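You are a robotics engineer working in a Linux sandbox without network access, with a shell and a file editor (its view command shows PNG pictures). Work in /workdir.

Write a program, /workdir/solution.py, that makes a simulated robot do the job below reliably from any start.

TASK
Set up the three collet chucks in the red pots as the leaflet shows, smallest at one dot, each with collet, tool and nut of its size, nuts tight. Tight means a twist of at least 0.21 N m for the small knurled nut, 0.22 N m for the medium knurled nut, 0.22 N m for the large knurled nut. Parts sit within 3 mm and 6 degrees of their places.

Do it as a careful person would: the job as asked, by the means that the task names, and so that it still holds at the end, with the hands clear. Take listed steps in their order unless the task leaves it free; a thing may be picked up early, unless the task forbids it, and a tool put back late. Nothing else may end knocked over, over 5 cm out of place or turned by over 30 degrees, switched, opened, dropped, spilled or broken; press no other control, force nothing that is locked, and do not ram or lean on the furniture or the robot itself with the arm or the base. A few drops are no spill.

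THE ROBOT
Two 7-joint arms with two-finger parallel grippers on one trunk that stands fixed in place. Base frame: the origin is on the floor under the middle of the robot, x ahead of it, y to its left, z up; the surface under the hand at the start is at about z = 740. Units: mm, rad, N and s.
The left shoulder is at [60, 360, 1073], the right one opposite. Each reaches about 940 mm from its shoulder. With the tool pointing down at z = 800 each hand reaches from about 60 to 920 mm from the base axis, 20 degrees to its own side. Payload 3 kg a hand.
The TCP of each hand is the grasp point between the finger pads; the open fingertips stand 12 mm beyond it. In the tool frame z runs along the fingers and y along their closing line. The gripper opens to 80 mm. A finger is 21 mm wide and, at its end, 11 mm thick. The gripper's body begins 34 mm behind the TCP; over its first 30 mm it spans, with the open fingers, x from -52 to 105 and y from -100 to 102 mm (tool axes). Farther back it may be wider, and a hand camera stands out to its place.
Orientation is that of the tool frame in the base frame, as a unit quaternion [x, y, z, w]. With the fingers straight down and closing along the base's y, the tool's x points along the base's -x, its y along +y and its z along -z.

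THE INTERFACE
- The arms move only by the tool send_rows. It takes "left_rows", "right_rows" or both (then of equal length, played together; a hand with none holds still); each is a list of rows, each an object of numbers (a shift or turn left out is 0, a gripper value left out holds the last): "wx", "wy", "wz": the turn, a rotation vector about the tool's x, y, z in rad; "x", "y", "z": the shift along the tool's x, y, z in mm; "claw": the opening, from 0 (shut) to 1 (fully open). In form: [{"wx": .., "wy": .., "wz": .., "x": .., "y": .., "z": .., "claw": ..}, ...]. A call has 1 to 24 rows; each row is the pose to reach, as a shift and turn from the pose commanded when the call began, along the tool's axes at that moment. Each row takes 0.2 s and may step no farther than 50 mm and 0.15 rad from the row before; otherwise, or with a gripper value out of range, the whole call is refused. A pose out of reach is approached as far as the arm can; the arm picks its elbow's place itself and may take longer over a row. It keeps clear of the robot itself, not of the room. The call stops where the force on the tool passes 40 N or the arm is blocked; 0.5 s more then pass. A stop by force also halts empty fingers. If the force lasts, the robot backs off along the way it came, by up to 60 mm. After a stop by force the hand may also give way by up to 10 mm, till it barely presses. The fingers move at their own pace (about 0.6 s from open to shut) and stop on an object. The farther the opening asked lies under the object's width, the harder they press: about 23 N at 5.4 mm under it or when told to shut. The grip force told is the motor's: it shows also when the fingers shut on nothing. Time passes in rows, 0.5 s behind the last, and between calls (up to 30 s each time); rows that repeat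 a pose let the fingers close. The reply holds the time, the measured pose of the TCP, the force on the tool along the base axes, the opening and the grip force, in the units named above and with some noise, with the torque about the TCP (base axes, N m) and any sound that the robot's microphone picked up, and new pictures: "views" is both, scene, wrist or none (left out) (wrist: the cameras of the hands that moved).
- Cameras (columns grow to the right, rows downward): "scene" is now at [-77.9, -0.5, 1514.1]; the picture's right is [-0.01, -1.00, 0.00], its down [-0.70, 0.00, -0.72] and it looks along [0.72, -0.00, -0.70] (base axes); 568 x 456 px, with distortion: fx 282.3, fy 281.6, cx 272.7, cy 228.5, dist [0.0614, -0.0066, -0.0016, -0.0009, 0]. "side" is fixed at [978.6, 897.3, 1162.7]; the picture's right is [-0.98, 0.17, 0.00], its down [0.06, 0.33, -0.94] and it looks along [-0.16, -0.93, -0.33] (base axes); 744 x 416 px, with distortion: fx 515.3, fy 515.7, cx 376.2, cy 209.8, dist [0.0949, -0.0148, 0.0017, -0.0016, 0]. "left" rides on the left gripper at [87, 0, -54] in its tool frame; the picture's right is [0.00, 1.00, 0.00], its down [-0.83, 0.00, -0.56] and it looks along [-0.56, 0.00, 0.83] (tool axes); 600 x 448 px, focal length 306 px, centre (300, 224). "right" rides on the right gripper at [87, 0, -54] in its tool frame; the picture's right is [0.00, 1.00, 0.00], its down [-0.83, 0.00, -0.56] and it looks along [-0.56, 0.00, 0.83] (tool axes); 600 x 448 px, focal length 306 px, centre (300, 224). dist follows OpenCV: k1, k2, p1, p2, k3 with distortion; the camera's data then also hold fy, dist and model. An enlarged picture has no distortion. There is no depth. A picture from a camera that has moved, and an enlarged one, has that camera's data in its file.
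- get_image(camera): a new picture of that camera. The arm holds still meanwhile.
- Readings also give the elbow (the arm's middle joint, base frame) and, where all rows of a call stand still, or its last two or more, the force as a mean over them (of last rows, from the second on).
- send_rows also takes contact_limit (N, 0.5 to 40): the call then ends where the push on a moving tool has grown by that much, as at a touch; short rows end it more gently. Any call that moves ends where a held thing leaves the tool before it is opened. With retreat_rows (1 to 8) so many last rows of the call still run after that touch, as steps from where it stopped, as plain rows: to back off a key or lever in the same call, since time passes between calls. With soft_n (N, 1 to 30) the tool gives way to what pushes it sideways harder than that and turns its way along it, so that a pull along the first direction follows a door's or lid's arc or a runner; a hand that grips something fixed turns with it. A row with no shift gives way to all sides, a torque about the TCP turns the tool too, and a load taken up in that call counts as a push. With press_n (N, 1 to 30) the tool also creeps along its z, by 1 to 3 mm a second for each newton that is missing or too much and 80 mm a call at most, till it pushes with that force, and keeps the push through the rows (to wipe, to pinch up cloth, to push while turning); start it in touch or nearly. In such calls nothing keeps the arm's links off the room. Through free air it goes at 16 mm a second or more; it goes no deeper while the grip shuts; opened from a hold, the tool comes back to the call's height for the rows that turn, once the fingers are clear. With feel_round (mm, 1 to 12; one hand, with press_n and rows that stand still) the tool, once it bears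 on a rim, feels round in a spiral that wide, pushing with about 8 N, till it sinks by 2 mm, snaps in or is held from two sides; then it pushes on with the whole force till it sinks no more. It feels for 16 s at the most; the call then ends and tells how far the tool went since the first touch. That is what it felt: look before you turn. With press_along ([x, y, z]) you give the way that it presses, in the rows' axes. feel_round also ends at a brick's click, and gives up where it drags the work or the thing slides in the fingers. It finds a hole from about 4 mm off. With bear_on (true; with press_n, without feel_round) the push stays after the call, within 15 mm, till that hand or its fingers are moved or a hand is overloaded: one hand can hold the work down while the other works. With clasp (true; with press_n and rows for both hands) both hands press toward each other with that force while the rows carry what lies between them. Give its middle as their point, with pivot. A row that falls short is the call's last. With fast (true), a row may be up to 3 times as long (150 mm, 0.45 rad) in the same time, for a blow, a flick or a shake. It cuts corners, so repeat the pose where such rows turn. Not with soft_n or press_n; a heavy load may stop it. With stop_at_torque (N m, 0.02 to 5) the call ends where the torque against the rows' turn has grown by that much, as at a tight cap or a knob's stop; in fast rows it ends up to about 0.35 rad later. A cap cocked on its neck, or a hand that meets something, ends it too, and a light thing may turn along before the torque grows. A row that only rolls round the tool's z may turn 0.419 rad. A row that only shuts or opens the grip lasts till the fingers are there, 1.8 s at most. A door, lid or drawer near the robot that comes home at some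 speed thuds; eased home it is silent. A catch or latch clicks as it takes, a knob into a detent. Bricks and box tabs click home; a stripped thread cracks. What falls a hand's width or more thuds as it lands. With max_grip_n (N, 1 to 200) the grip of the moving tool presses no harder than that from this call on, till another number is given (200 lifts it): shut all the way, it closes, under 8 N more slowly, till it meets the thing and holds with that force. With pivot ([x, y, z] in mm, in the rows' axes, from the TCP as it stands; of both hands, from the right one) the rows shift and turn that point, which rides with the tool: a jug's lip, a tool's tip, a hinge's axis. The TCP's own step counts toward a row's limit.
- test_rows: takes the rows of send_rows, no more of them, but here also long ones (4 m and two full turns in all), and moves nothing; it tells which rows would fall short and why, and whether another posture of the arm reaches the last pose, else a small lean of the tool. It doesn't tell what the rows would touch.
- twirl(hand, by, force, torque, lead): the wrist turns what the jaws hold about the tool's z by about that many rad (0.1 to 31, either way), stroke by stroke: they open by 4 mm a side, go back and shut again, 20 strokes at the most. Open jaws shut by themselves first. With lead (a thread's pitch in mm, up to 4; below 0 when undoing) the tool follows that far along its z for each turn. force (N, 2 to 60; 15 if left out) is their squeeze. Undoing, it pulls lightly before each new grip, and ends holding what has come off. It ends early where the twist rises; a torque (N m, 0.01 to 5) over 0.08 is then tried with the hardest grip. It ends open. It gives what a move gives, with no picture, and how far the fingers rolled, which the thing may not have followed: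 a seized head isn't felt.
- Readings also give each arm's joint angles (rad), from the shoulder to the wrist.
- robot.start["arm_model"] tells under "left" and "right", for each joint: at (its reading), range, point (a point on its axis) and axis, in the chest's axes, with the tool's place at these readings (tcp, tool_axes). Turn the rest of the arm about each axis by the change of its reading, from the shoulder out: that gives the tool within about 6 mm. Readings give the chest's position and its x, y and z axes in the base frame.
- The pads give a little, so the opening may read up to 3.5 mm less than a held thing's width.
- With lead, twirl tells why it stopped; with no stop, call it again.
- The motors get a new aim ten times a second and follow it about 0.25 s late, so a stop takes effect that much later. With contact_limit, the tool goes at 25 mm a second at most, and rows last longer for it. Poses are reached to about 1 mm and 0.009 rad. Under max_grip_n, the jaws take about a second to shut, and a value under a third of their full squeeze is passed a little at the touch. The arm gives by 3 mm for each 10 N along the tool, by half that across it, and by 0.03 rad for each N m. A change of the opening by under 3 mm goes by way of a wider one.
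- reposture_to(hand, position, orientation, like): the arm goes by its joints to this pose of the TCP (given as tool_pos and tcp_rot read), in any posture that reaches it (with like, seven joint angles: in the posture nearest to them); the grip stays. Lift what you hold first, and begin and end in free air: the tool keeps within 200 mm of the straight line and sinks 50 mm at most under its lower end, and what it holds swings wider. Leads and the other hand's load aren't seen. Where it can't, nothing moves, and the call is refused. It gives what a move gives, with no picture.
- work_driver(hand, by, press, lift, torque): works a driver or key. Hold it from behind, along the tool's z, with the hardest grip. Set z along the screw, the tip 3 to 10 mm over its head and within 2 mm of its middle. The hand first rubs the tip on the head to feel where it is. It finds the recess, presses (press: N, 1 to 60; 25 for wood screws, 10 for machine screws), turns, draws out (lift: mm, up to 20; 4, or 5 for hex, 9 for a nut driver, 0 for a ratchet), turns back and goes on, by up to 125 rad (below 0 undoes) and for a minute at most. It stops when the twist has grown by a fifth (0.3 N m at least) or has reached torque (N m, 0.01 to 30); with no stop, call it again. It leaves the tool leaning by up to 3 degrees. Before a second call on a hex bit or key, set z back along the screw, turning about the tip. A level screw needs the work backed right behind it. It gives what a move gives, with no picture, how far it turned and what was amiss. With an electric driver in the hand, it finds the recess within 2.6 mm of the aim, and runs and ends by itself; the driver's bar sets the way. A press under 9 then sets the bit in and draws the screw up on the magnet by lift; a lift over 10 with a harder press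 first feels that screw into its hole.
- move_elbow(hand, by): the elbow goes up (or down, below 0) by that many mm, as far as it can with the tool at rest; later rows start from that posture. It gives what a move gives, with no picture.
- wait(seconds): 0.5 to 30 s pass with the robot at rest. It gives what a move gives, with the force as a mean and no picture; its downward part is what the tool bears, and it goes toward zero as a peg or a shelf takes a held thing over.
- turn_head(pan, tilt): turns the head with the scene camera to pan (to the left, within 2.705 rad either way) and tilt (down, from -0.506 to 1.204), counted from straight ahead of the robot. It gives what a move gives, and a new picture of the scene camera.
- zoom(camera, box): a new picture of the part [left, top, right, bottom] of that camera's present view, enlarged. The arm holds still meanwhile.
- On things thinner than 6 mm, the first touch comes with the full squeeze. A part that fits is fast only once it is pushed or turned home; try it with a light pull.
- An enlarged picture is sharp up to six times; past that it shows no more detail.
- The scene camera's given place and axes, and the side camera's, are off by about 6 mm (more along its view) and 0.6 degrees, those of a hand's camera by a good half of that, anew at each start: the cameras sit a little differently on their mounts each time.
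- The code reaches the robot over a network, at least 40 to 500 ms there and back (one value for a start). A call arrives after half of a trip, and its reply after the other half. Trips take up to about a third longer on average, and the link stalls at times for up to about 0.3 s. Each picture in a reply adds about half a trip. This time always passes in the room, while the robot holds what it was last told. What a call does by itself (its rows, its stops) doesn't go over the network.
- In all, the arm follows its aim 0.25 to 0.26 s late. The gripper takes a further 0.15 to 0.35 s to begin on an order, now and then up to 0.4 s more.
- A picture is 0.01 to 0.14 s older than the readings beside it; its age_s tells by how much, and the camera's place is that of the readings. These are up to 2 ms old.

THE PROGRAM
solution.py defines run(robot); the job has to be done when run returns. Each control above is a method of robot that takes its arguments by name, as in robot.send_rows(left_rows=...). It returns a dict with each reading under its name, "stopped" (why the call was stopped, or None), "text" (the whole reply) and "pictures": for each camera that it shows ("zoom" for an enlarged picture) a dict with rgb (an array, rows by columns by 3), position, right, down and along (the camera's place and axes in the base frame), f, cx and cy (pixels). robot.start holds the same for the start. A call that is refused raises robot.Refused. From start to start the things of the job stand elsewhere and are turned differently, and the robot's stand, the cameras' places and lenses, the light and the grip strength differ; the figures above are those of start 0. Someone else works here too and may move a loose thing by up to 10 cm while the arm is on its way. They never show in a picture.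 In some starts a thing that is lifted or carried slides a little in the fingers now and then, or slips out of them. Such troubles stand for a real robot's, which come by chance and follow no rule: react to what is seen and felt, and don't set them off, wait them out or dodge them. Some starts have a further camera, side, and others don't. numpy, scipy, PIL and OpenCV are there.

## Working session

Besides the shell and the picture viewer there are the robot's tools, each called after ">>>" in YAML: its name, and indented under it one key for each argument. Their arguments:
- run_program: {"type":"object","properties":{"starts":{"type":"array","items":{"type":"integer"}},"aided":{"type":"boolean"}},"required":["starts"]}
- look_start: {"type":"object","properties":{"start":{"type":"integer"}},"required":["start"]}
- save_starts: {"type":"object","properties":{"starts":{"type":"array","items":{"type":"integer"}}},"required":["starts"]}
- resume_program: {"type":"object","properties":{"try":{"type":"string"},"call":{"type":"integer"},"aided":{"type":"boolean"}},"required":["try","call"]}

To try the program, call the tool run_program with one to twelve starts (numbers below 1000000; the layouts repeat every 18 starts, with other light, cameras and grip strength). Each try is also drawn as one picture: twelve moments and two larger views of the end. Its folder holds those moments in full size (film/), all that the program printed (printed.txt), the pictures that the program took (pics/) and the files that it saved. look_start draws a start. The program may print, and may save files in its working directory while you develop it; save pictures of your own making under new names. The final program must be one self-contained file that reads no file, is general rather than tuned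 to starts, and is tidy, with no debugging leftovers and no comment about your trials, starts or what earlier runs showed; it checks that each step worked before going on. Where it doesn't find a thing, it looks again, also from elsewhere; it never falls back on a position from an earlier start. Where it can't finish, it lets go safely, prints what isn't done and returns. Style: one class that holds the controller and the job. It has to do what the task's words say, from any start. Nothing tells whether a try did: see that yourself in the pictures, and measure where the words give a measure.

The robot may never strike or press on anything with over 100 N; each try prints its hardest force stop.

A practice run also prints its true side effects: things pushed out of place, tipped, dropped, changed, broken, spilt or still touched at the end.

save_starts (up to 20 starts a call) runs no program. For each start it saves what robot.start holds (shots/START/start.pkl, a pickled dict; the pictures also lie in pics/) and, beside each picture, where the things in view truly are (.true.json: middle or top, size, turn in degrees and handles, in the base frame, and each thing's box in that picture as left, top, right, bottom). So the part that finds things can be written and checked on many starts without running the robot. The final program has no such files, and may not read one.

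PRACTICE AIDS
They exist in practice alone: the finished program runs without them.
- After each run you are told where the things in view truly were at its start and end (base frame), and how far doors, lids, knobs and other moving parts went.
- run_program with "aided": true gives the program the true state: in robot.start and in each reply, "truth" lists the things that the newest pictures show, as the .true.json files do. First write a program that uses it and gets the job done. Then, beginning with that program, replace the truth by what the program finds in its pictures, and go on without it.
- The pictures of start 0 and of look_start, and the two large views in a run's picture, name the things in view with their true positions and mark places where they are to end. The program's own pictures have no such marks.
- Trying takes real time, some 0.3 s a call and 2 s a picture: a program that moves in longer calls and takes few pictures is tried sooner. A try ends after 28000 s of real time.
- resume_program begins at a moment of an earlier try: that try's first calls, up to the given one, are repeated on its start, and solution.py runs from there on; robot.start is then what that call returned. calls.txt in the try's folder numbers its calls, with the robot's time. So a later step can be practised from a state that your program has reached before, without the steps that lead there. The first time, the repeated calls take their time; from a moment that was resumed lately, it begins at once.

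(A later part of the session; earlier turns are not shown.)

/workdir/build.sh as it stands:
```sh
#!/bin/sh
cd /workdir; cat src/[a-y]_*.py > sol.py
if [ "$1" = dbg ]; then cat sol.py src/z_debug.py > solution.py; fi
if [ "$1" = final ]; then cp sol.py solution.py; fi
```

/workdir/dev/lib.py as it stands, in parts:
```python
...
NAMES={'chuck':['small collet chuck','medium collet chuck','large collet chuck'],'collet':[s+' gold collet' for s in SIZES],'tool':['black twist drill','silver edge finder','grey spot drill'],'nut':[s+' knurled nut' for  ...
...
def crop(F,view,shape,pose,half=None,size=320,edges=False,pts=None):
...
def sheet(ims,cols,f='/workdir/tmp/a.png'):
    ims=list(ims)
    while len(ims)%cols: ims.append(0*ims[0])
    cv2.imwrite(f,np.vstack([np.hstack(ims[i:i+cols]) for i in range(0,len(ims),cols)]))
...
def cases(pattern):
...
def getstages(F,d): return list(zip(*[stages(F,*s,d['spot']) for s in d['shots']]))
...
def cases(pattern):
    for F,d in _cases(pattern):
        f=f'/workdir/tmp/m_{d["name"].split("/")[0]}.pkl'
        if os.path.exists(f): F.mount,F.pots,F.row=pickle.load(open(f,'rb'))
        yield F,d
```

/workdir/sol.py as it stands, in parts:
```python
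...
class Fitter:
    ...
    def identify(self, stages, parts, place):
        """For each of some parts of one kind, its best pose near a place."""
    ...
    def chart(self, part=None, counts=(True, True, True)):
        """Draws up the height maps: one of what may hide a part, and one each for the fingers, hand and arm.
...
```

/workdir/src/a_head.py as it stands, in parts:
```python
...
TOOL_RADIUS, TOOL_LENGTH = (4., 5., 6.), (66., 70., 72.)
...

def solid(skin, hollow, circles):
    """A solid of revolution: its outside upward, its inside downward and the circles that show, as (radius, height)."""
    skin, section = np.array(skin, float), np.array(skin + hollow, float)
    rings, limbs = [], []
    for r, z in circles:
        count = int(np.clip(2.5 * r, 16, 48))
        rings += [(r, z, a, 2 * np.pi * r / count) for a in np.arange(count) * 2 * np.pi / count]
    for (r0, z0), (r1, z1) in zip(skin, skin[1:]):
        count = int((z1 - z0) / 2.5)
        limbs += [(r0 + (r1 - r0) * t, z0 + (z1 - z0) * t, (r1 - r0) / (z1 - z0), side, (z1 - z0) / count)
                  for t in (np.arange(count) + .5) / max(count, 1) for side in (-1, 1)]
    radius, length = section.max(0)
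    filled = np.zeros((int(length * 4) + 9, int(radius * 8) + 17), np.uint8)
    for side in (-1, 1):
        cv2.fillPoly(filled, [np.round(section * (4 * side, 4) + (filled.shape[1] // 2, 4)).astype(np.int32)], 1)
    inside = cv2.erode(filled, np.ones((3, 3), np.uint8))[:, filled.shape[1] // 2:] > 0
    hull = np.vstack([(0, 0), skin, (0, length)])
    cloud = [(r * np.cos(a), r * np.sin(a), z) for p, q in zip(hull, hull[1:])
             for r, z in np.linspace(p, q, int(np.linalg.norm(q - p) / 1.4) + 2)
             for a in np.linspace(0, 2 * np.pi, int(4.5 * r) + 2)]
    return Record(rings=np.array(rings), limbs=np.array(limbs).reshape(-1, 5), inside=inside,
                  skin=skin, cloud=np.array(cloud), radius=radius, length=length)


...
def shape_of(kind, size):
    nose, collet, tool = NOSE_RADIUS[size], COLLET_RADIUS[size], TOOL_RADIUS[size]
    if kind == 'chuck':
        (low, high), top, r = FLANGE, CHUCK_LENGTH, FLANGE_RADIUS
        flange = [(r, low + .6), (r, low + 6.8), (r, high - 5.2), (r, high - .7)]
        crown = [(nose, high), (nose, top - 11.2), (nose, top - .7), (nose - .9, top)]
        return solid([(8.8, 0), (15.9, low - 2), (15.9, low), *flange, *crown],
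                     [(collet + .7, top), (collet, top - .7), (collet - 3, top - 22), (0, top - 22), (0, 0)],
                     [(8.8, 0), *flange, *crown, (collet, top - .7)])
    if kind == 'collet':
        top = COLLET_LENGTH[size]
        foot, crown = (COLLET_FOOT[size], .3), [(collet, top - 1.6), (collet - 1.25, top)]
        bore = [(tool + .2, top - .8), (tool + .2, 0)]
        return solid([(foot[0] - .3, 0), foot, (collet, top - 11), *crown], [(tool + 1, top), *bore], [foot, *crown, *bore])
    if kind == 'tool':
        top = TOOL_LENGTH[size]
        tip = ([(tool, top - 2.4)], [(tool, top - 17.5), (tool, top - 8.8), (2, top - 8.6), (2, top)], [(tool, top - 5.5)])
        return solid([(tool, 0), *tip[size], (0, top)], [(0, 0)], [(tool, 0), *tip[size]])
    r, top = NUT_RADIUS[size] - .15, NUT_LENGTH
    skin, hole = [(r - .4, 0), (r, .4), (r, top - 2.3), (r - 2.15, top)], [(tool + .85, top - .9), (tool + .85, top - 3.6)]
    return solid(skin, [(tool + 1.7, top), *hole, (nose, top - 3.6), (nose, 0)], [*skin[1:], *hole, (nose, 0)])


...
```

```bash
cd /workdir && cut -c1-210 runs/018_start1/printed.txt | grep -v '^ *$' | grep -v 'kept\|dead' | head -170
```

```text
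[42 61s] spots nu(530,-226)1043 nu(504,-154)854 ch(518,12)781 ch(518,14)739 ch(788,106)687 ch(598,210)680 ch(600,216)576 nu(540,-316)533 co(512,-98)461 co(792,-410)212 co(592,-216)198 to(760,-230)166 to(760,-28
[79 131s] pre [670.02 139.52 670.11  49.5  670.12 -40.52] [-2.38 -1.31 -4.17  0.42  0.33  0.22] [-1.11 -1.5  -4.59  0.19 -0.03 -0.4 ]
[79 131s] cal [670.03 139.63 670.08  49.69 670.07 -40.2 ] [-2.21 -1.61 -3.9   0.38  0.31  0.17] [-0.23 -2.45 -4.37  0.08 -0.12 -0.37]
[79 131s] dots [670.03 139.63 670.08  49.69 670.07 -40.2 ] [[[66, -17, 69], [-10, 119, -18], [58, -19, 181]], [[2, -4, -5], [-4, -9, -1], [-6, 7, -9]]]
[88 145s] insp chuck [518.  12. 798.] 0:0.21/4 1:0.20/-2 2:0.43/154 cpu 1.4
[88 145s]  = large chuck [517.7   15.24 791.2 ] tilt 0.0 m 0.43 ERR [-0.3  0.2  0.2] ttilt 0 slots 177.8 true 178.0
[96 157s] insp chuck [788. 106. 798.] 0:0.22/14 1:0.35/94 2:0.16/-28 cpu 1.4
[96 157s]  = medium chuck [789.78 105.22 791.2 ] tilt 0.0 m 0.35 ERR [-0.2  0.2  0.2] ttilt 0 slots 158.5 true 158.0
[105 170s] insp chuck [598. 210. 798.] 0:0.35/87 1:0.18/-14 2:0.15/-36 cpu 1.4
[105 170s]  = small chuck [597.93 211.8  791.2 ] tilt 0.0 m 0.35 ERR [-0.1 -0.2  0.2] ttilt 0 slots 40.8 true 40.0
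[106 170s] PLAN small chuck left 85.0 [598.2  211.71 828.24  -0.34   0.09] [670.17 139.39 842.24  -1.05   0.09] 38.0 38.0 cost 0.6 cpu 2.6
[113 183s]  took 21.8 [-0.3   0.39 -1.24  0.    0.  ] [-7.88  0.   86.64] [ 0.09  0.   -1.  ]
[117 187s]       slid [670.19 139.58 874.01] tilt 0.9 m 0.37 ERR [-0.8  0.6  2. ] ttilt 0
[122 194s]    send_rows  stopped in row 11 (left hand): the force on the to [670.7, 139.6, 840.8] [0.2, -0.7, -3.7] 21.8 opped in row 11 (left hand): the force on the tool changed by as much as was asked; the c
[122 194s]  let go at [670.7  139.6  840.8   -1.05   0.08]
[132 206s] insp chuck [670. 140. 812.] 0:0.40/113 cpu 1.1
[132 206s]  = small chuck [670.58 139.69 805.28] tilt 0.1 m 0.40 ERR [-0.4 -0.3  0.3] ttilt 0 slots 0.5 true 0.0
[133 206s] PLAN medium chuck left 85.0 [789.78 105.22 828.25  -3.26   0.  ] [670.08  49.69 842.25  -2.88   0.  ] 41.0 41.0 cost 0.5 cpu 1.7
[140 218s]  took 24.7 [-0.48  0.28  0.35 -0.   -0.01] [ 1.1   0.   88.59] [-0.01  0.   -1.  ]
[144 223s]       slid [670.45  49.67 872.41] tilt 0.4 m 0.38 ERR [-0.6 -0.3 -0.6] ttilt 0
[149 230s]  let go at [670.2   49.4  842.5   -2.88  -0.  ]
[160 243s] insp chuck [670.  50. 812.] 1:0.41/122 cpu 1.1
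[160 243s]  = medium chuck [670.33  49.75 805.05] tilt 0.0 m 0.41 ERR [ 0.3 -0.2  0.1] ttilt 0 slots -0.8 true 0.0
[161 243s] PLAN large chuck left 85.0 [517.97  15.16 828.24  -0.3    0.09] [670.34 -40.27 842.24  -0.26   0.09] 48.0 48.0 cost 0.4 cpu 3.1
[169 258s]  took 31.7 [-0.37  0.64  0.36  0.    0.  ] [-8.13  0.   88.23] [ 0.09  0.   -1.  ]
[173 262s]       slid [669.62 -40.05 872.16] tilt 0.3 m 0.41 ERR [ 0.6 -0.1  0.2] ttilt 0
[178 269s]  let go at [669.5  -40.6  842.5   -0.26   0.09]
[189 282s] insp chuck [670. -40. 812.] 2:0.42/141 cpu 1.2
[189 282s]  = large chuck [669.65 -40.43 805.22] tilt 0.1 m 0.42 ERR [-0.3  0.6  0.2] ttilt 0 slots 0.5 true 0.0
[198 294s] insp collet [512. -98. 756.] 0:0.15/-6 1:0.16/-6 2:0.53/73 cpu 1.5
[198 294s]  = large collet [510.75 -97.53 757.  ] tilt 0.0 m 0.53 ERR [-0.2 -0.5  0. ] ttilt 0
[208 314s] insp collet [ 792. -410.  756.] 0:0.25/6 1:0.45/47 2:0.15/-9 cpu 1.4
[208 314s]  = medium collet [ 789.85 -407.5   755.75] tilt 0.0 m 0.45 ERR [-0.2 -0.5 -0.2] ttilt 0
[217 326s] insp collet [ 592. -216.  756.] 0:0.44/36 1:0.17/-4 2:0.12/-13 cpu 1.4
[217 326s]  = small collet [ 590.79 -214.91  753.75] tilt 0.0 m 0.44 ERR [-0.2  0.1 -0.2] ttilt 0
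[218 326s] PLAN small collet right 26.0 [ 591.33 -214.77  769.2     0.26    0.17] [670.15 139.4  870.04   3.67   0.17] 33.0 33.0 cost 1.6 cpu 1.6
[225 337s]  took 15.9 [ 1.27  0.47 -0.   -0.   -0.  ] [-3.2   0.   29.08] [ 0.17  0.   -0.99]
[230 346s]       slid [669.61 138.81 888.89] tilt 0.3 m 0.54 ERR [-0.4 -0.2 -0.1] ttilt 0
[235 352s]    send_rows  stopped in row 5 (right hand): the force on the to [669.3, 139.3, 869.1] [-0.3, 0.2, -0.1] 15.9 opped in row 5 (right hand): the force on the tool changed by as much as was asked; the c
[235 352s]  let go at [669.3  139.3  869.1    3.66   0.16]
[245 366s] insp collet [671. 140. 852.] 0:0.37/21 cpu 0.8
[245 366s]  = small collet [670.5  139.93 852.34] tilt 0.8 m 0.37 ERR [-0.5 -0.1  0.3] ttilt 0
[246 366s] PLAN medium collet right 30.0 [ 789.85 -407.5   773.25    2.88    0.  ] [670.36  49.74 869.05   2.88   0.  ] 37.0 37.0 cost 0.3 cpu 1.5
[253 380s]  took 20.1 [-0.85  0.3  -0.05  0.01  0.  ] [ 0.55  0.   33.2 ] [ 0.  0. -1.]
[257 386s]       slid [671.37  50.71 890.12] tilt 0.4 m 0.52 ERR [-0.6 -0.3  0.1] ttilt 0
[262 393s]    send_rows  stopped in row 6 (right hand): the force on the to [669.9, 49.5, 867.9] [-1.4, 0.4, 0.2] 20.1 opped in row 6 (right hand): the force on the tool changed by as much as was asked; the com
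[262 393s]  let go at [669.9   49.5  867.9    2.88   0.  ]
[272 402s] insp collet [670.  50. 850.] 1:0.49/43 cpu 0.8
[272 402s]  = medium collet [670.7   49.48 850.25] tilt 0.0 m 0.49 ERR [-0.3 -0.5  0.2] ttilt 0
[274 409s] PLAN large collet left 32.5 [510.75 -97.53 775.75  -0.52   0.  ] [669.53 -40.4  869.23  -0.52   0.  ] 42.0 42.0 cost 1.1 cpu 1.9
[282 423s]  took 24.8 [ 0.75 -0.27 -0.45  0.    0.  ] [ 0.39  0.   35.3 ] [ 0.  0. -1.]
[286 428s]       slid [672.66 -41.17 891.42] tilt 0.5 m 0.48 ERR [ 0.7 -0.2 -0.6] ttilt 1
[291 434s]  let go at [670.   -39.8  868.    -0.53   0.  ]
[302 446s] insp collet [670. -40. 849.] 2:0.52/58 cpu 0.9
[302 446s]  = large collet [669.34 -39.75 849.37] tilt 0.2 m 0.52 ERR [0.3 0.2 0.4] ttilt 0
[313 466s] insp tool [ 760. -230.  780.] 0:0.28/5 1:0.12/-9 2:0.30/8 cpu 1.0
[313 466s]  = large tool [ 759.89 -230.2   781.  ] tilt 0.0 m 0.30 ERR [-0.1 -0.2  0. ] ttilt 0
[322 476s] insp tool [ 760. -286.  780.] 0:0.33/8 1:0.13/-7 2:0.18/-2 cpu 1.0
[322 476s]  = small tool [ 759.64 -286.46  778.  ] tilt 0.0 m 0.33 ERR [-0.4 -0.5  0. ] ttilt 0
[331 487s] insp tool [ 760. -174.  780.] 0:0.17/-2 1:0.38/18 2:0.10/-7 cpu 1.1
[331 487s]  = medium tool [ 759.65 -174.31  780.  ] tilt 0.0 m 0.38 ERR [-0.4 -0.3  0. ] ttilt 0
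[332 487s] PLAN small tool right 48.0 [ 759.56 -286.74  796.24    1.31   -0.09] [670.41 139.58 889.24   0.79  -0.09] 24.0 24.0 cost 0.9 cpu 1.1
[339 501s]  took 7.3 [-0.26  0.64 -0.04 -0.    0.  ] [ 4.61  0.   50.99] [-0.09  0.   -1.  ]
[343 507s]       slid [671.32 140.68 920.68] tilt 0.8 m 0.78 ERR [ 1.3  1.7 -0.3] ttilt 0
[348 513s]    send_rows  stopped in row 7 (right hand): the force on the to [670.5, 139.0, 889.6] [0.3, 0.8, 0.7] 7.3 opped in row 7 (right hand): the force on the tool changed by as much as was asked; the comm
[348 513s]  let go at [670.5  139.   889.6    0.78  -0.08]
[359 526s] insp tool [671. 140. 871.] 0:0.29/6 cpu 2.4
[359 526s]  = small tool [669.31 138.39 870.93] tilt 0.3 m 0.29 ERR [-0.7 -0.6 -0.1] ttilt 0
[360 526s] PLAN medium tool right 52.0 [ 759.65 -174.31  800.25    2.36    0.  ] [670.7   49.48 889.25   2.36   0.  ] 26.0 26.0 cost 0.1 cpu 1.1
[367 540s]  took 8.6 [ 0.65  0.61  0.05 -0.    0.  ] [ 0.17  0.   55.3 ] [ 0.  0. -1.]
[371 545s]       slid [671.4   49.35 919.86] tilt 0.4 m 0.47 ERR [-0.6  0.3  0.9] ttilt 0
[373 549s]    send_rows  stopped in row 8 (right hand): the force on the to [669.7, 50.5, 889.8] [0.4, -0.7, 0.5] 8.6 opped in row 8 (right hand): the force on the tool changed by as much as was asked; the comm
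[373 549s]  let go at [669.7   50.5  889.8    2.35   0.01]
[384 562s] insp tool [671.  49. 869.] 1:0.39/19 cpu 1.0
[384 562s]  = medium tool [670.07  49.77 869.15] tilt 0.5 m 0.39 ERR [ 0.1 -0.2  0.2] ttilt 0
[385 562s] PLAN large tool right 54.0 [ 759.89 -230.2   802.25   -0.79    0.  ] [669.28 -39.8  889.25  -0.79   0.  ] 28.0 28.0 cost 0.0 cpu 1.1
[392 574s]  took 11.2 [ 0.91  0.4  -0.05 -0.    0.  ] [ 0.84  0.   57.2 ] [ 0.  0. -1.]
[396 579s]       slid [672.03 -43.37 921.68] tilt 0.7 m 0.64 ERR [ 2.  -1.4 -1.3] ttilt 0
[401 584s]    send_rows  stopped in row 3 (right hand): the force on the to [666.8, -37.8, 923.4] [-0.6, 0.3, 0.6] 11.2 opped in row 3 (right hand): the force on the tool changed by as much as was asked; the co
[402 591s]    send_rows feel stopped in row 3 (right hand): it sank and bears a [669.3, -40.3, 889.3] [0.8, 0.5, -0.1] 11.2 opped in row 3 (right hand): it sank and bears again, or is held from two sides; the c
[402 591s]  let go at [669.3  -40.3  889.3   -0.79  -0.  ]
[413 604s] insp tool [669. -40. 868.] 2:0.42/15 cpu 0.9
[413 604s]  = large tool [668.81 -39.36 867.84] tilt 1.8 m 0.42 ERR [-0.2  0.6 -0.2] ttilt 0
[422 616s] insp nut [ 530. -226.  751.] 0:0.11/-21 1:0.12/-23 2:0.41/80 cpu 1.5
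[422 616s]  = large nut [ 529.56 -230.47  751.25] tilt 0.0 m 0.41 ERR [-0.4  0.5  0.2] ttilt 0
[431 627s] insp nut [ 504. -154.  751.] 0:0.19/-1 1:0.33/40 2:0.12/-27 cpu 1.4
[431 627s]  = medium nut [ 504.94 -151.98  751.25] tilt 0.0 m 0.33 ERR [-0.1  0.   0.2] ttilt 0
[440 639s] insp nut [ 540. -316.  751.] 0:0.47/70 1:0.14/-17 2:0.07/-44 cpu 1.4
[440 639s]  = small nut [ 540.32 -313.15  751.25] tilt 0.0 m 0.47 ERR [ 0.3 -0.2  0.2] ttilt 0
[441 639s] PLAN small nut right 21.7 [ 541.16 -313.15  764.84    0.      0.26] [669.82 139.9  878.34   2.88   0.26] 44.0 44.0 cost 1.6 cpu 1.2
[448 651s]  took 27.0 [ 0.04 -0.05  0.26 -0.   -0.  ] [-5.77  0.   24.44] [ 0.26  0.   -0.97]
[453 660s]       slid [668.66 138.43 933.35] tilt 0.4 m 0.47 ERR [-1.3  0.4 -0.7] ttilt 0
[458 667s]    send_rows  stopped in row 12 (right hand): the force on the t [669.8, 140.6, 879.0] [-0.9, -0.3, -0.5] 27.0 opped in row 12 (right hand): the force on the tool changed by as much as was asked; the
[458 667s]  let go at [669.8  140.6  879.     2.88   0.26]
[468 682s] insp nut [671. 140. 865.] 0:0.41/40 cpu 0.9
[468 682s]  = small nut [670.45 140.07 865.51] tilt 0.3 m 0.41 ERR [0.4 0.1 0.5] ttilt 0
[471 691s] PLAN medium nut left 21.7 [ 504.94 -151.98  764.95   -0.52    0.  ] [670.36  49.74 878.45  -0.52   0.  ] 50.0 50.0 cost 0.6 cpu 2.0
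[479 705s]  took 33.2 [ 0.46 -0.32  0.15  0.   -0.  ] [ 0.41  0.   25.1 ] [-0.  0. -1.]
[483 711s]       slid [672.6   48.75 933.93] tilt 0.9 m 0.36 ERR [ 0.6 -0.2 -0.1] ttilt 0
[488 718s]    send_rows  stopped in row 12 (left hand): the force on the to [670.6, 49.4, 878.7] [-1.0, -0.4, -0.2] 33.2 opped in row 12 (left hand): the force on the tool changed by as much as was asked; the c
[488 718s]  let go at [670.6   49.4  878.7   -0.52  -0.01]
[498 729s] insp nut [670.  50. 865.] 1:0.41/51 cpu 0.9
[498 729s]  = medium nut [670.32  49.62 865.3 ] tilt 0.3 m 0.41 ERR [ 0.3 -0.4  0.3] ttilt 0
[499 729s] PLAN large nut left 21.7 [ 529.56 -230.47  764.95   -3.14    0.  ] [669.53 -40.4  878.45  -3.14   0.  ] 58.0 58.0 cost 0.1 cpu 1.7
[506 743s]  took 41.5 [-0.46 -0.13  0.05 -0.01 -0.  ] [ 0.45  0.   25.  ] [-0.  0. -1.]
[510 748s]       slid [667.31 -39.4  934.68] tilt 0.5 m 0.35 ERR [-0.7 -0.4 -0.3] ttilt 0
[513 754s]    send_rows  stopped in row 12 (left hand): the force on the to [670.0, -40.7, 878.9] [-1.4, 1.4, -0.1] 41.5 opped in row 12 (left hand): the force on the tool changed by as much as was asked; the c
[513 754s]  let go at [670.   -40.7  878.9   -3.15  -0.01]
[524 767s] insp nut [670. -40. 865.] 2:0.45/73 cpu 1.0
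[524 767s]  = large nut [670.39 -40.28 865.23] tilt 0.5 m 0.45 ERR [ 0.4 -0.3  0.2] ttilt 0
[530 842s]    twirl  None [669.1, 140.3, 876.5] [-0.3, -0.2, 0.1] 42.3 ngers rolled: 18.675 strokes: 7
[531 893s]    twirl  it turns too hard, or the strokes slip, at about 0 [668.9, 139.9, 875.6] [-1.1, -1.2, -0.2] 42.0 ngers rolled: 7.435 strokes: 5 stopped: it turns too hard, or the strokes slip, at about 0.2
[541 904s] insp nut [670. 140. 866.] 0:0.43/46 cpu 0.9
[541 904s]  = small nut [669.55 139.75 859.43] tilt 0.2 m 0.43 ERR [-0.4 -0.3  0.4] ttilt 0
[544 978s]    twirl  None [669.3, 49.8, 877.4] [-0.8, 0.5, -0.6] 51.5 ngers rolled: 18.675 strokes: 7
[545 1028s]    twirl  the twist at the wrist rose to the torque asked fo [669.3, 49.6, 876.0] [0.6, -0.2, 0.2] 51.0 ngers rolled: 7.121 strokes: 5 stopped: the twist at the wrist rose to the torque asked for
[555 1039s] insp nut [670.  50. 865.] 1:0.41/51 cpu 1.0
[555 1039s]  = medium nut [669.7   50.05 859.16] tilt 0.5 m 0.41 ERR [-0.3  0.1  0.2] ttilt 0
[561 1122s]    twirl  None [670.0, -39.8, 876.5] [-0.2, 0.6, 0.1] 63.4 ngers rolled: 18.675 strokes: 7
[562 1172s]    twirl  the twist at the wrist rose to the torque asked fo [669.4, -40.3, 875.4] [0.0, 0.4, -0.2] 63.2 ngers rolled: 6.807 strokes: 5 stopped: the twist at the wrist rose to the torque asked for
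[572 1183s] insp nut [670. -40. 865.] 2:0.36/47 cpu 0.9
[572 1183s]  = large nut [669.58 -40.2  859.4 ] tilt 0.9 m 0.36 ERR [-0.4 -0.2  0.4] ttilt 0
[581 1271s]    twirl  None [668.7, 139.5, 873.4] [0.3, -0.5, -0.9] 42.3 ngers rolled: 18.675 strokes: 7
[582 1340s]    twirl  None [668.1, 140.1, 873.9] [0.2, -0.3, -0.7] 42.3 ngers rolled: 15.708 strokes: 6
[583 1408s]    twirl  None [669.7, 139.7, 874.3] [0.4, 0.7, 0.0] 42.3 ngers rolled: 15.708 strokes: 6
[584 1477s]    twirl  None [670.0, 139.6, 874.2] [-0.6, 0.7, 0.0] 42.3 ngers rolled: 15.708 strokes: 6
[585 1528s]    twirl  it turns too hard, or the strokes slip, at about 0 [669.6, 140.0, 874.4] [0.3, 0.5, 0.5] 43.0 ngers rolled: 7.871 strokes: 5 stopped: it turns too hard, or the strokes slip, at about 0.31 
[595 1541s] insp nut [670. 140. 859.] 0:0.44/48 cpu 0.9
[595 1541s]  = small nut [669.88 139.78 859.33] tilt 0.4 m 0.44 ERR [-0.1 -0.2  0.3] ttilt 0
[601 1619s]    twirl  None [669.0, 140.1, 876.0] [0.0, 0.6, 0.6] 42.5 ngers rolled: 18.675 strokes: 7
[602 1659s]    twirl  it turns too hard, or the strokes slip, at about 0 [669.7, 139.7, 876.2] [0.0, 1.0, -1.2] 42.9 ngers rolled: 4.555 strokes: 4 stopped: it turns too hard, or the strokes slip, at about 0.29
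[612 1670s] insp nut [670. 140. 859.] 0:0.42/45 cpu 0.8
[612 1670s]  = small nut [670.47 139.84 859.55] tilt 0.1 m 0.42 ERR [ 0.5 -0.2  0.5] ttilt 0
[618 1738s]    twirl  None [669.0, 140.9, 874.8] [0.2, 1.0, 0.0] 42.4 ngers rolled: 15.533 strokes: 6
[619 1777s]    twirl  it turns too hard, or the strokes slip, at about 0 [669.3, 139.6, 874.7] [0.0, 0.8, 0.3] 42.9 ngers rolled: 4.555 strokes: 4 stopped: it turns too hard, or the strokes slip, at about 0.30 
[629 1789s] insp nut [670. 140. 860.] 0:0.44/48 cpu 0.9
[629 1789s]  = small nut [669.84 139.86 859.11] tilt 0.1 m 0.44 ERR [-0.2 -0.1  0.1] ttilt 0
[635 1867s]    twirl  None [669.4, 140.0, 873.9] [-0.3, -0.4, -0.1] 42.5 ngers rolled: 18.675 strokes: 7
[636 1905s]    twirl  it turns too hard, or the strokes slip, at about 0 [669.3, 139.6, 873.7] [-1.1, 0.7, -0.4] 42.9 ngers rolled: 3.84 strokes: 4 stopped: it turns too hard, or the strokes slip, at about 0.30
[646 1917s] insp nut [670. 140. 859.] 0:0.44/49 cpu 0.9
[646 1917s]  = small nut [669.68 140.1  859.61] tilt 0.2 m 0.44 ERR [-0.3  0.1  0.6] ttilt 0
[653 1995s]    twirl  None [668.8, 140.6, 875.9] [-0.4, -0.6, 0.1] 42.4 ngers rolled: 18.675 strokes: 7
[654 2065s]    twirl  None [669.2, 139.8, 875.9] [-0.5, -0.5, 0.2] 42.4 ngers rolled: 15.708 strokes: 6
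[655 2138s]    twirl  None [669.7, 139.7, 876.3] [0.2, 0.0, 0.2] 42.4 ngers rolled: 15.708 strokes: 6
[656 2209s]    twirl  None [669.2, 140.4, 876.7] [-0.4, 0.2, -0.1] 42.4 ngers rolled: 15.708 strokes: 6
[657 2278s]    twirl  None [668.8, 140.6, 876.8] [0.7, -0.1, -0.8] 42.4 ngers rolled: 15.708 strokes: 6
[666 2288s] insp nut [670. 140. 860.] 0:0.40/40 cpu 0.5
[666 2288s]  = small nut [669.59 139.72 859.66] tilt 0.6 m 0.40 ERR [-0.4 -0.3  0.7] ttilt 0
[672 2338s]    twirl  it turns too hard, or the strokes slip, at about 0 [670.3, 140.2, 874.6] [-0.7, -0.7, -0.7] 41.9 ngers rolled: 6.807 strokes: 5 stopped: it turns too hard, or the strokes slip, at about 0.
[682 2349s] insp nut [670. 140. 860.] 0:0.43/46 cpu 0.6
[682 2349s]  = small nut [670.47 140.07 859.56] tilt 0.3 m 0.43 ERR [0.5 0.1 0.6] ttilt 0
[688 2429s]    twirl  None [669.4, 139.6, 874.5] [-0.4, 0.1, -0.4] 42.0 ngers rolled: 18.675 strokes: 7
TIME
END 688 2429.1 +++++++++-++
```

View /workdir/runs/018_start1/film.png

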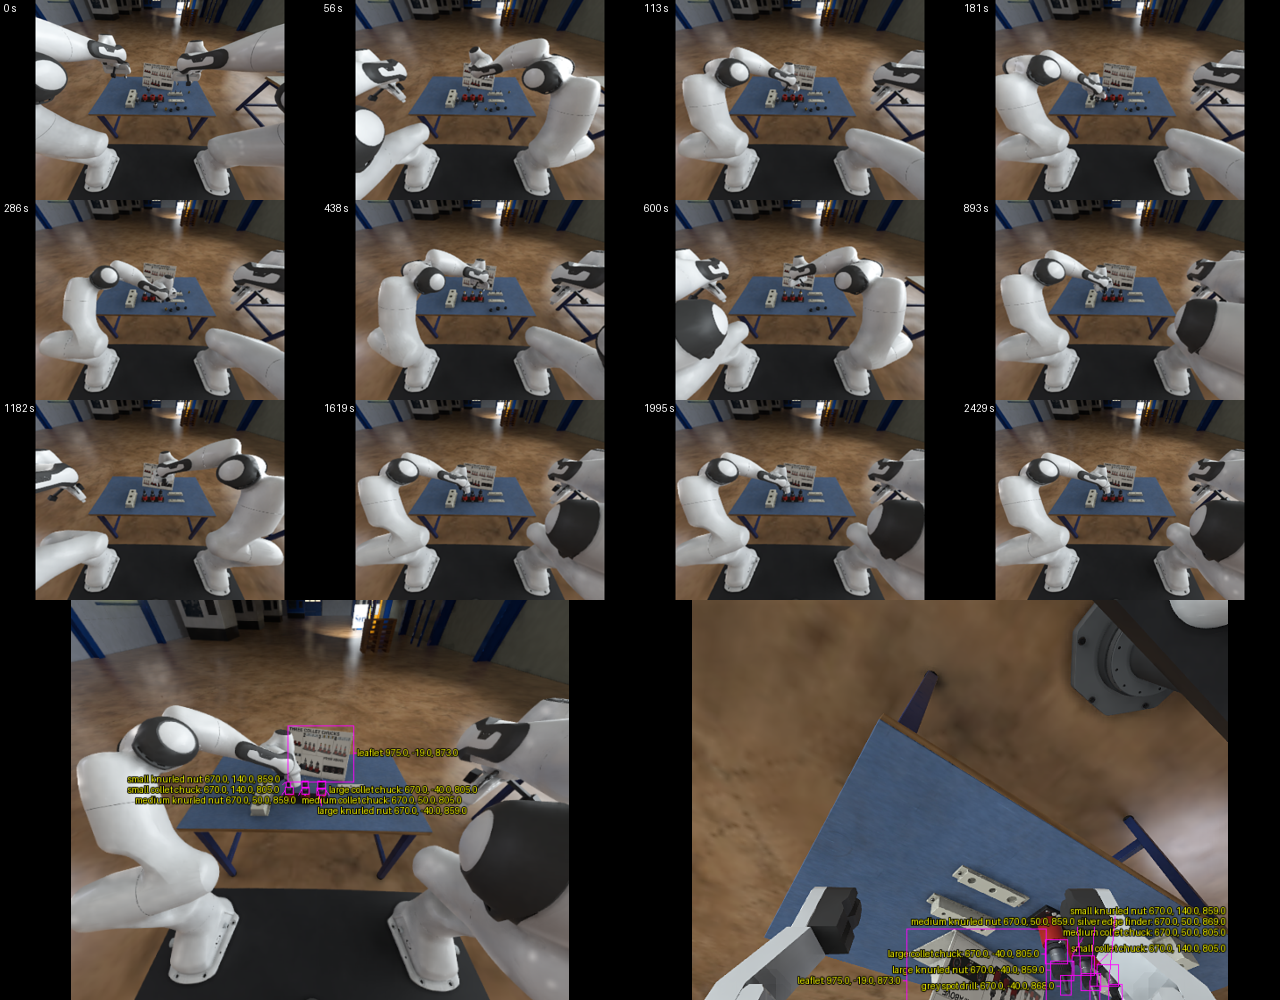

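```bash
cd /workdir; ls runs/018_start1 | grep -v '^d[0-9]' ; sed -n '528,533p' runs/018_start1/calls.txt | cut -c1-300; tail -4 runs/018_start3/calls.txt | cut -c1-300; cut -c1-210 runs/018_start3/printed.txt | grep -v '^ *$' | grep -v 'kept\|dead' | tail -22; grep -rh "grip_force" runs/*/printed.txt | cut -c1-100 | head
```

```text
calls.txt
film
film.png
pics
printed.txt
solution.py
528 775.7 s send_rows
529 776.5 s send_rows
530 842.1 s twirl
531 892.6 s twirl
532 893.8 s send_rows
533 894.1 s test_rows
194 329.0 s send_rows
195 333.2 s send_rows
196 336.6 s send_rows
197 338.0 s send_rows
[107 192s] PLAN small chuck left 85.0 [749.32  29.41 828.25  -2.91   0.  ] [620.14  89.87 842.25  -2.88   0.  ] 38.0 38.0 cost 0.3 cpu 2.5
[114 207s]  took 21.4 [-0.62  0.09  0.45 -0.    0.  ] [ 0.42  0.   88.7 ] [ 0.  0. -1.]
[118 212s]       slid [619.35  90.24 872.33] tilt 0.2 m 0.43 ERR [0.4 0.2 0.3] ttilt 0
[122 219s]    send_rows  stopped in row 11 (left hand): the force on the to [621.1, 90.3, 850.3] [0.2, -0.5, -2.3] 21.4 topped in row 11 (left hand): the force on the tool changed by as much as was asked; the c
[122 219s]  let go at [621.1   90.3  850.3   -2.88   0.01]
[133 233s] insp chuck [620.  90. 812.] 0:0.45/137 cpu 1.2
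[133 233s]  = small chuck [620.11  89.95 805.2 ] tilt 0.0 m 0.45 ERR [ 0.1 -0.   0.2] ttilt 0 slots -0.5 true 0.0
[134 233s] PLAN medium chuck left 85.0 [801.47 163.34 828.25  -0.45   0.  ] [620.17  -0.12 842.25   0.79   0.  ] 41.0 41.0 cost 0.4 cpu 1.9
[141 248s]  took 24.8 [ 0.53  0.46  0.75 -0.   -0.  ] [ 0.43  0.   89.  ] [-0.  0. -1.]
[145 254s]       slid [618.23   0.16 875.96] tilt 0.7 m 0.34 ERR [-0.8 -0.8  2. ] ttilt 0
[150 262s]  let go at [619.7   -0.1  843.     0.79  -0.  ]
[161 276s] insp chuck [620.  -0. 812.] 1:0.44/144 cpu 1.1
[161 276s]  = medium chuck [619.76  -0.45 805.46] tilt 0.1 m 0.44 ERR [-0.2 -0.4  0.5] ttilt 0 slots -0.5 true 0.0
[162 276s] PLAN large chuck left 85.0 [576.06 150.97 828.25  -1.62   0.  ] [620.19 -90.02 842.25  -1.57   0.  ] 48.0 48.0 cost 0.6 cpu 2.0
[169 291s]  took 31.9 [ 0.04  0.23 -0.25  0.   -0.  ] [ 0.04  0.   88.  ] [-0.  0. -1.]
[173 297s]       slid [619.11 -90.38 871.08] tilt 0.2 m 0.45 ERR [ 0.1 -0.4  0.1] ttilt 0
[178 305s]  let go at [620.9  -90.1  842.    -1.57  -0.  ]
[188 318s] insp chuck [620. -90. 812.] 2:0.44/150 cpu 1.1
[188 318s]  = large chuck [620.59 -90.37 805.  ] tilt 0.2 m 0.44 ERR [ 0.6 -0.4 -0. ] ttilt 0 slots -0.5 true 0.0
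Giving up: row 1 steps farther than a row can; nothing moved
Not done: small collet, medium collet, large collet, small tool, medium tool, large tool, small nut, medium nut, large nut
END 197 338.0 +++---------
left_grip_force: 0.0
right_grip_force: 0.0
left_grip_force: 0.0
right_grip_force: 0.1
left_grip_force: 0.0
right_grip_force: 0.0
```

```bash
cd /workdir && tail -12 runs/018_start3/calls.txt | cut -c1-300; grep spots runs/018_start3/printed.txt; ls runs/018_start3/pics | tail -4; cat runs/018_start3/pics/$(ls runs/018_start3/pics | grep json | grep -v true | tail -1) | head -c 600; grep -rh -o "grip_force.\{0,12\}" runs/00[3-7]*/printed.txt | sort | uniq -c | sort -rn | head
```

```text
186 316.6 s send_rows
187 317.9 s wait
188 318.1 s zoom
189 320.2 s test_rows
190 323.4 s send_rows
191 324.6 s wait
192 324.8 s zoom
193 325.3 s test_rows
194 329.0 s send_rows
195 333.2 s send_rows
196 336.6 s send_rows
197 338.0 s send_rows
[42 70s] spots ch(748,28)1110 nu(486,-62)1008 ch(578,152)954 ch(578,152)954 ch(800,162)902 co(720,-142)722 nu(534,-306)590 nu(518,-390)524 co(658,-336)400 co(632,-240)244 to(710,-336)107 to(710,-224)107 to(710,-280)101 ch(682,-256)-566 ch(680,-282)-520 ch(526,248)-408 ch(610,250)-384 ch(694,250)-349
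220_zoom.json
220_zoom.png
225_zoom.json
225_zoom.png
{"position": [603.0, -108.8, 900.6], "right": [0.2569, 0.9664, 0.0039], "down": [0.6375, -0.1726, 0.7508], "along": [0.7263, -0.1904, -0.6604], "f": 1030.2, "cx": 310.1, "cy": 377.3, "age_s": 0.027}      5 grip_force: 0.0
      1 grip_force: 0.1
```

View /workdir/runs/018_start3/film.png

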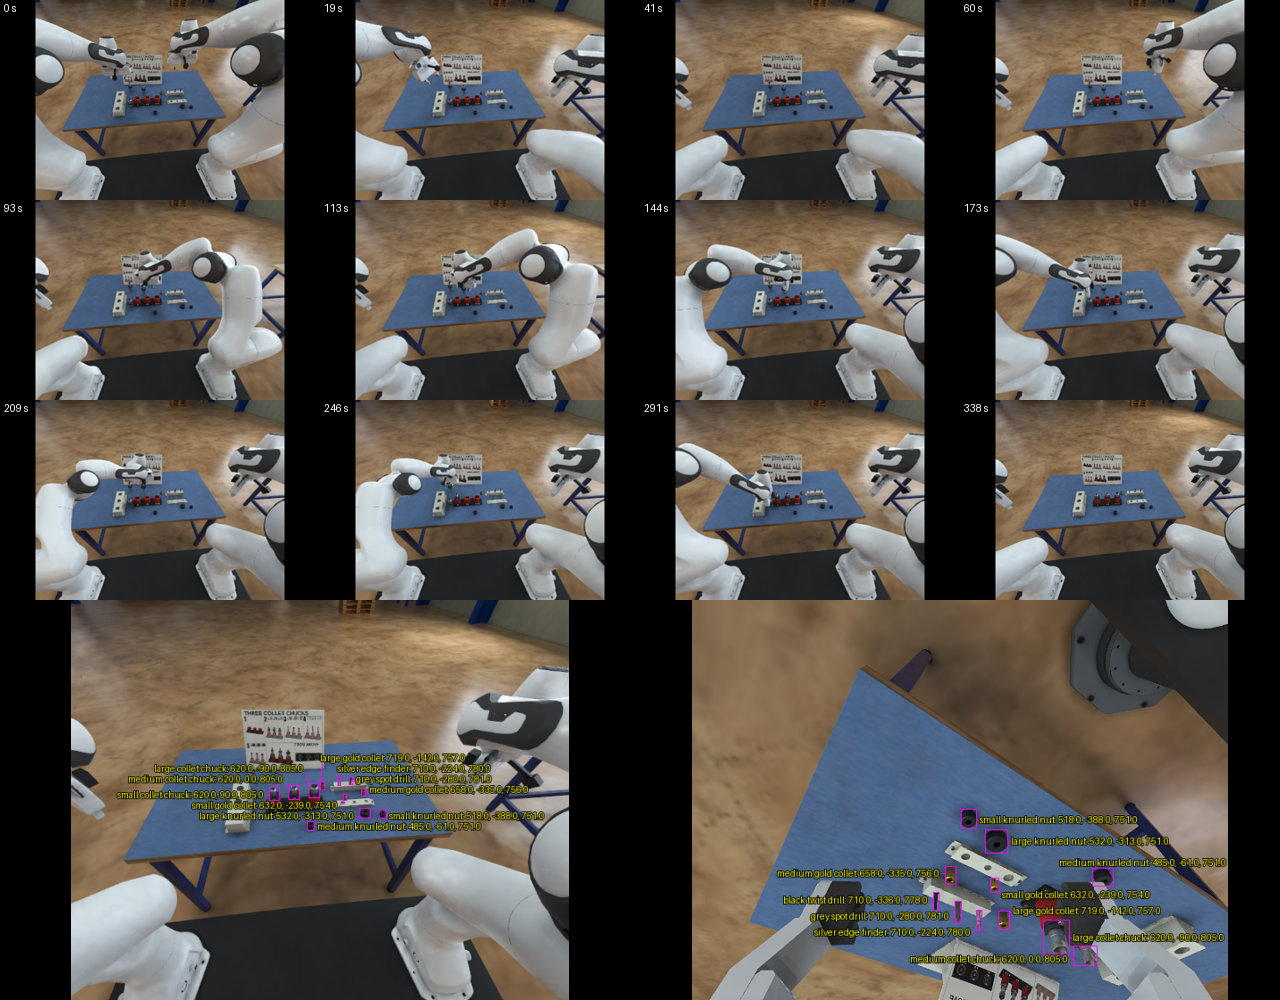

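```bash
cd /workdir/dev && export OMP_NUM_THREADS=1 OPENBLAS_NUM_THREADS=1 && cat > u13.py <<'E'
from lib import *
ims=[]
for F,d in cases('018_start1'):
    if d['keys'][0][0]!='tool': continue
    F.chart(F.parts[d['keys'][0]] if len(d['keys'])==1 else None); st=getstages(F,d)
    i=np.argmax([p.merit for p in d['fits']]); part=F.parts[d['keys'][i]]; p=d['fits'][i]
    for v in st[2]:
        ims+=[crop(F,v,part.shape,p,half=34,size=250,pts=False),crop(F,v,part.shape,p,half=34,size=250,edges=True)]
sheet(ims,8)
E
timeout 300 python3 u13.py
```

```text
(no output)
```

View /workdir/tmp/a.png

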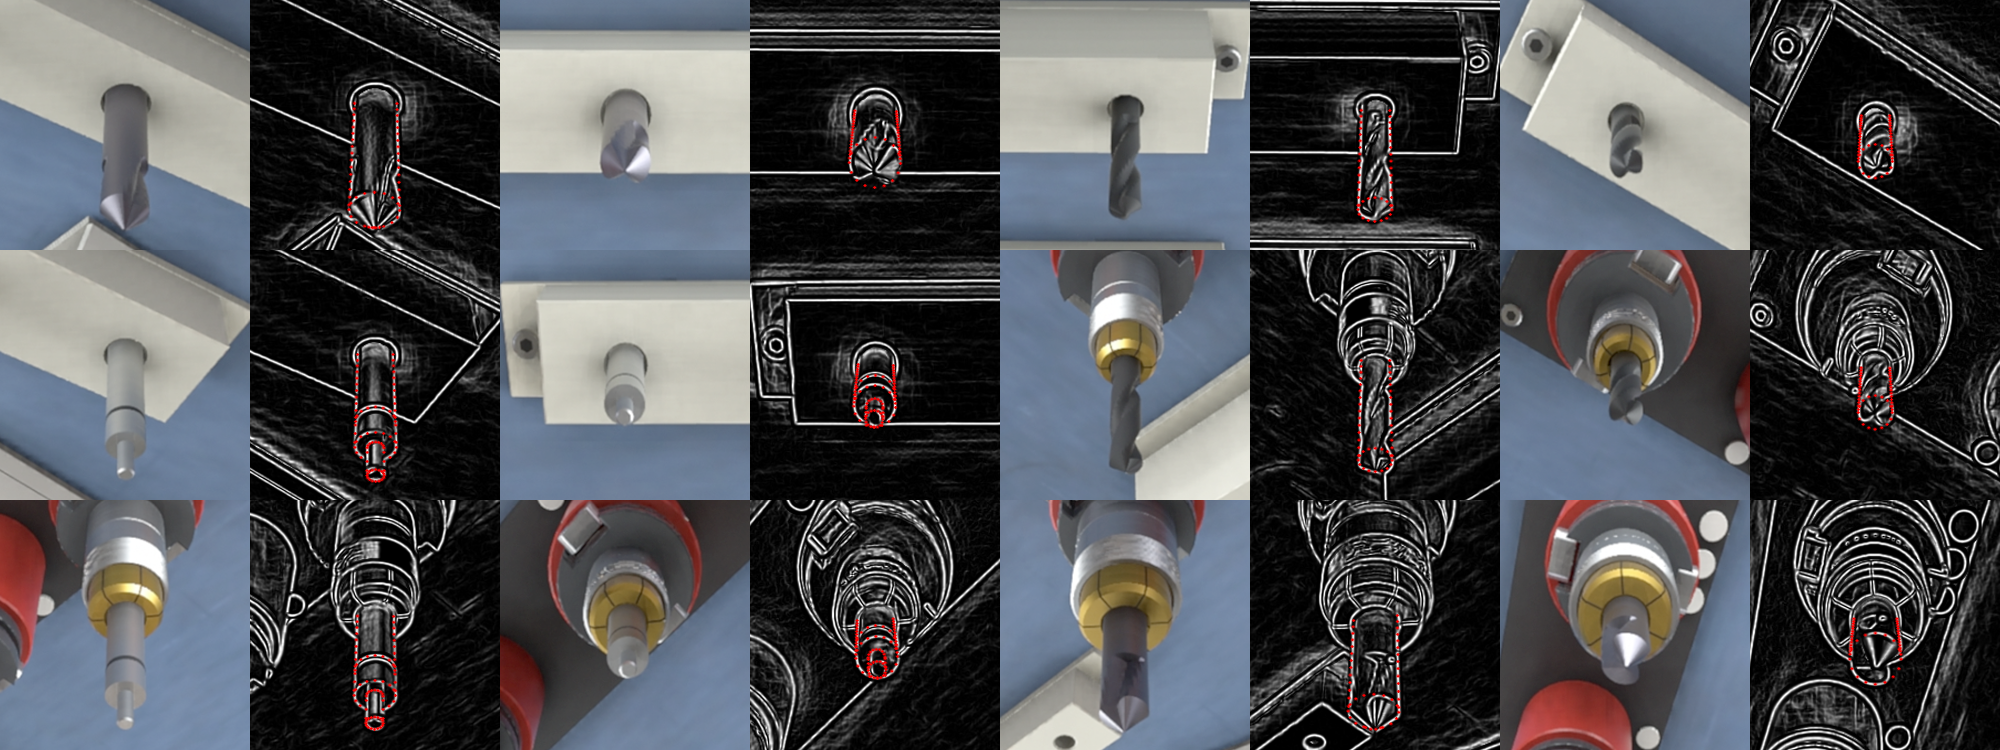

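```bash
cd /workdir && export OMP_NUM_THREADS=1 OPENBLAS_NUM_THREADS=1 && python3 - <<'E'
s=open('src/a_head.py').read()
s=s.replace('''def solid(skin, hollow, circles):
    """A solid of revolution: its outside upward, its inside downward and the circles that show, as (radius, height)."""''','''def solid(skin, hollow, circles, faint=()):
    """A solid of revolution: its outside upward, its inside downward, and its plain and faint circles.

    All are given as pairs of radius and height.
    """''')
s=s.replace('''    for r, z in circles:
        count = int(np.clip(2.5 * r, 16, 48))
        rings += [(r, z, a, 2 * np.pi * r / count) for a in np.arange(count) * 2 * np.pi / count]''','''    for r, z in (*circles, *faint):
        count, weight = int(np.clip(2.5 * r, 16, 48)), .35 if (r, z) in faint else 1.
        rings += [(r, z, a, weight * 2 * np.pi * r / count) for a in np.arange(count) * 2 * np.pi / count]''')
s=s.replace('''        return solid([(tool, 0), *tip[size], (0, top)], [(0, 0)], [(tool, 0), *tip[size]])''','''        plain, fluted = (tip[size], []) if size == 1 else ([], tip[size])
        return solid([(tool, 0), *tip[size], (0, top)], [(0, 0)], [(tool, 0), *plain], fluted)''')
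open('src/a_head.py','w').write(s)
E
./build.sh; cd dev; cat > u14.py <<'E'
from lib import *
for F,d in cases(sys.argv[1]):
    if d['keys'][0][0]!='tool': continue
    ds=[np.linalg.norm(d['spot'][:2]-d['truth'][n]['centre'][:2]) if n in d['truth'] else 999 for n in NAMES['tool']]; k=int(np.argmin(ds)); t=d['truth'][NAMES['tool'][k]]
    F.chart(F.parts['tool',k]); st=getstages(F,d)
    P=F.identify(st,[F.parts['tool',i] for i in range(3)],d['spot'][:2]); p=P[k]
    print(d['name'],k,' '.join(f'{q.match:.2f}/{q.merit:.0f}' for q in P),p.foot+p.axis*TOOL_LENGTH[k]/2-t['centre'],np.degrees(np.arccos(p.axis[2])).round(1))
E
timeout 500 python3 u14.py '01[78]_*'
```

```text
017_start0/d146 0 0.48/13 0.15/-5 0.22/1 [ 0.15 -0.01  0.  ] 0.0
017_start0/d155 1 0.20/-0 0.49/30 0.21/1 [-0.12  0.01  0.  ] 0.0
017_start0/d164 2 0.26/3 0.15/-5 0.48/15 [-0.23 -0.    0.  ] 0.0
017_start11/d142 0 0.45/11 0.10/-10 0.21/0 [-0.36 -0.26  0.  ] 0.0
017_start11/d151 1 0.22/1 0.37/18 0.17/-2 [-0.01 -0.12  0.  ] 0.0
017_start11/d160 2 0.32/6 0.13/-7 0.35/8 [0.75 0.27 0.  ] 0.0
017_start17/d143 0 0.42/10 0.16/-4 0.35/9 [-0.17 -0.24  0.  ] 0.0
017_start17/d152 1 0.26/3 0.47/28 0.20/-0 [-0.05 -0.38  0.  ] 0.0
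017_start17/d161 2 0.32/6 0.21/1 0.52/17 [-0.25 -0.01  0.  ] 0.0
017_start4/d142 0 0.38/8 0.16/-4 0.18/-1 [-0.21 -0.09  0.  ] 0.0
017_start4/d151 1 0.20/0 0.40/21 0.17/-2 [-0.22 -0.09  0.  ] 0.0
017_start4/d160 2 0.30/4 0.14/-6 0.37/9 [-0.5  -0.01  0.  ] 0.0
017_start7/d142 0 0.46/12 0.11/-10 0.20/0 [-0.12 -0.35  0.  ] 0.0
017_start7/d151 1 0.25/2 0.42/23 0.20/-0 [-0.1  -0.24  0.  ] 0.0
017_start7/d160 2 0.28/4 0.16/-4 0.42/12 [ 0.05 -0.27  0.  ] 0.0
017_start8/d143 0 0.36/7 0.14/-6 0.19/-1 [-0.02  0.02  0.  ] 0.0
017_start8/d152 1 0.22/1 0.40/21 0.16/-2 [0.14 0.14 0.  ] 0.0
017_start8/d161 2 0.37/8 0.13/-7 0.41/11 [-0.02 -0.07  0.  ] 0.0
018_start1/d313 2 0.34/6 0.12/-8 0.38/10 [-0.18 -0.23  0.  ] 0.0
018_start1/d322 0 0.39/8 0.13/-7 0.21/0 [-0.89 -0.5   0.  ] 0.0
018_start1/d331 1 0.17/-1 0.39/19 0.20/0 [-0.32 -0.3   0.  ] 0.0
018_start1/d359 0 0.32/5 0.12/-8 0.19/-0 [-0.72 -0.61  0.  ] 0.0
018_start1/d384 1 0.23/1 0.39/19 0.23/1 [ 0.13 -0.31  0.16] 0.3
018_start1/d413 2 0.33/6 0.23/3 0.46/13 [-0.12  0.51 -0.14] 1.5
```

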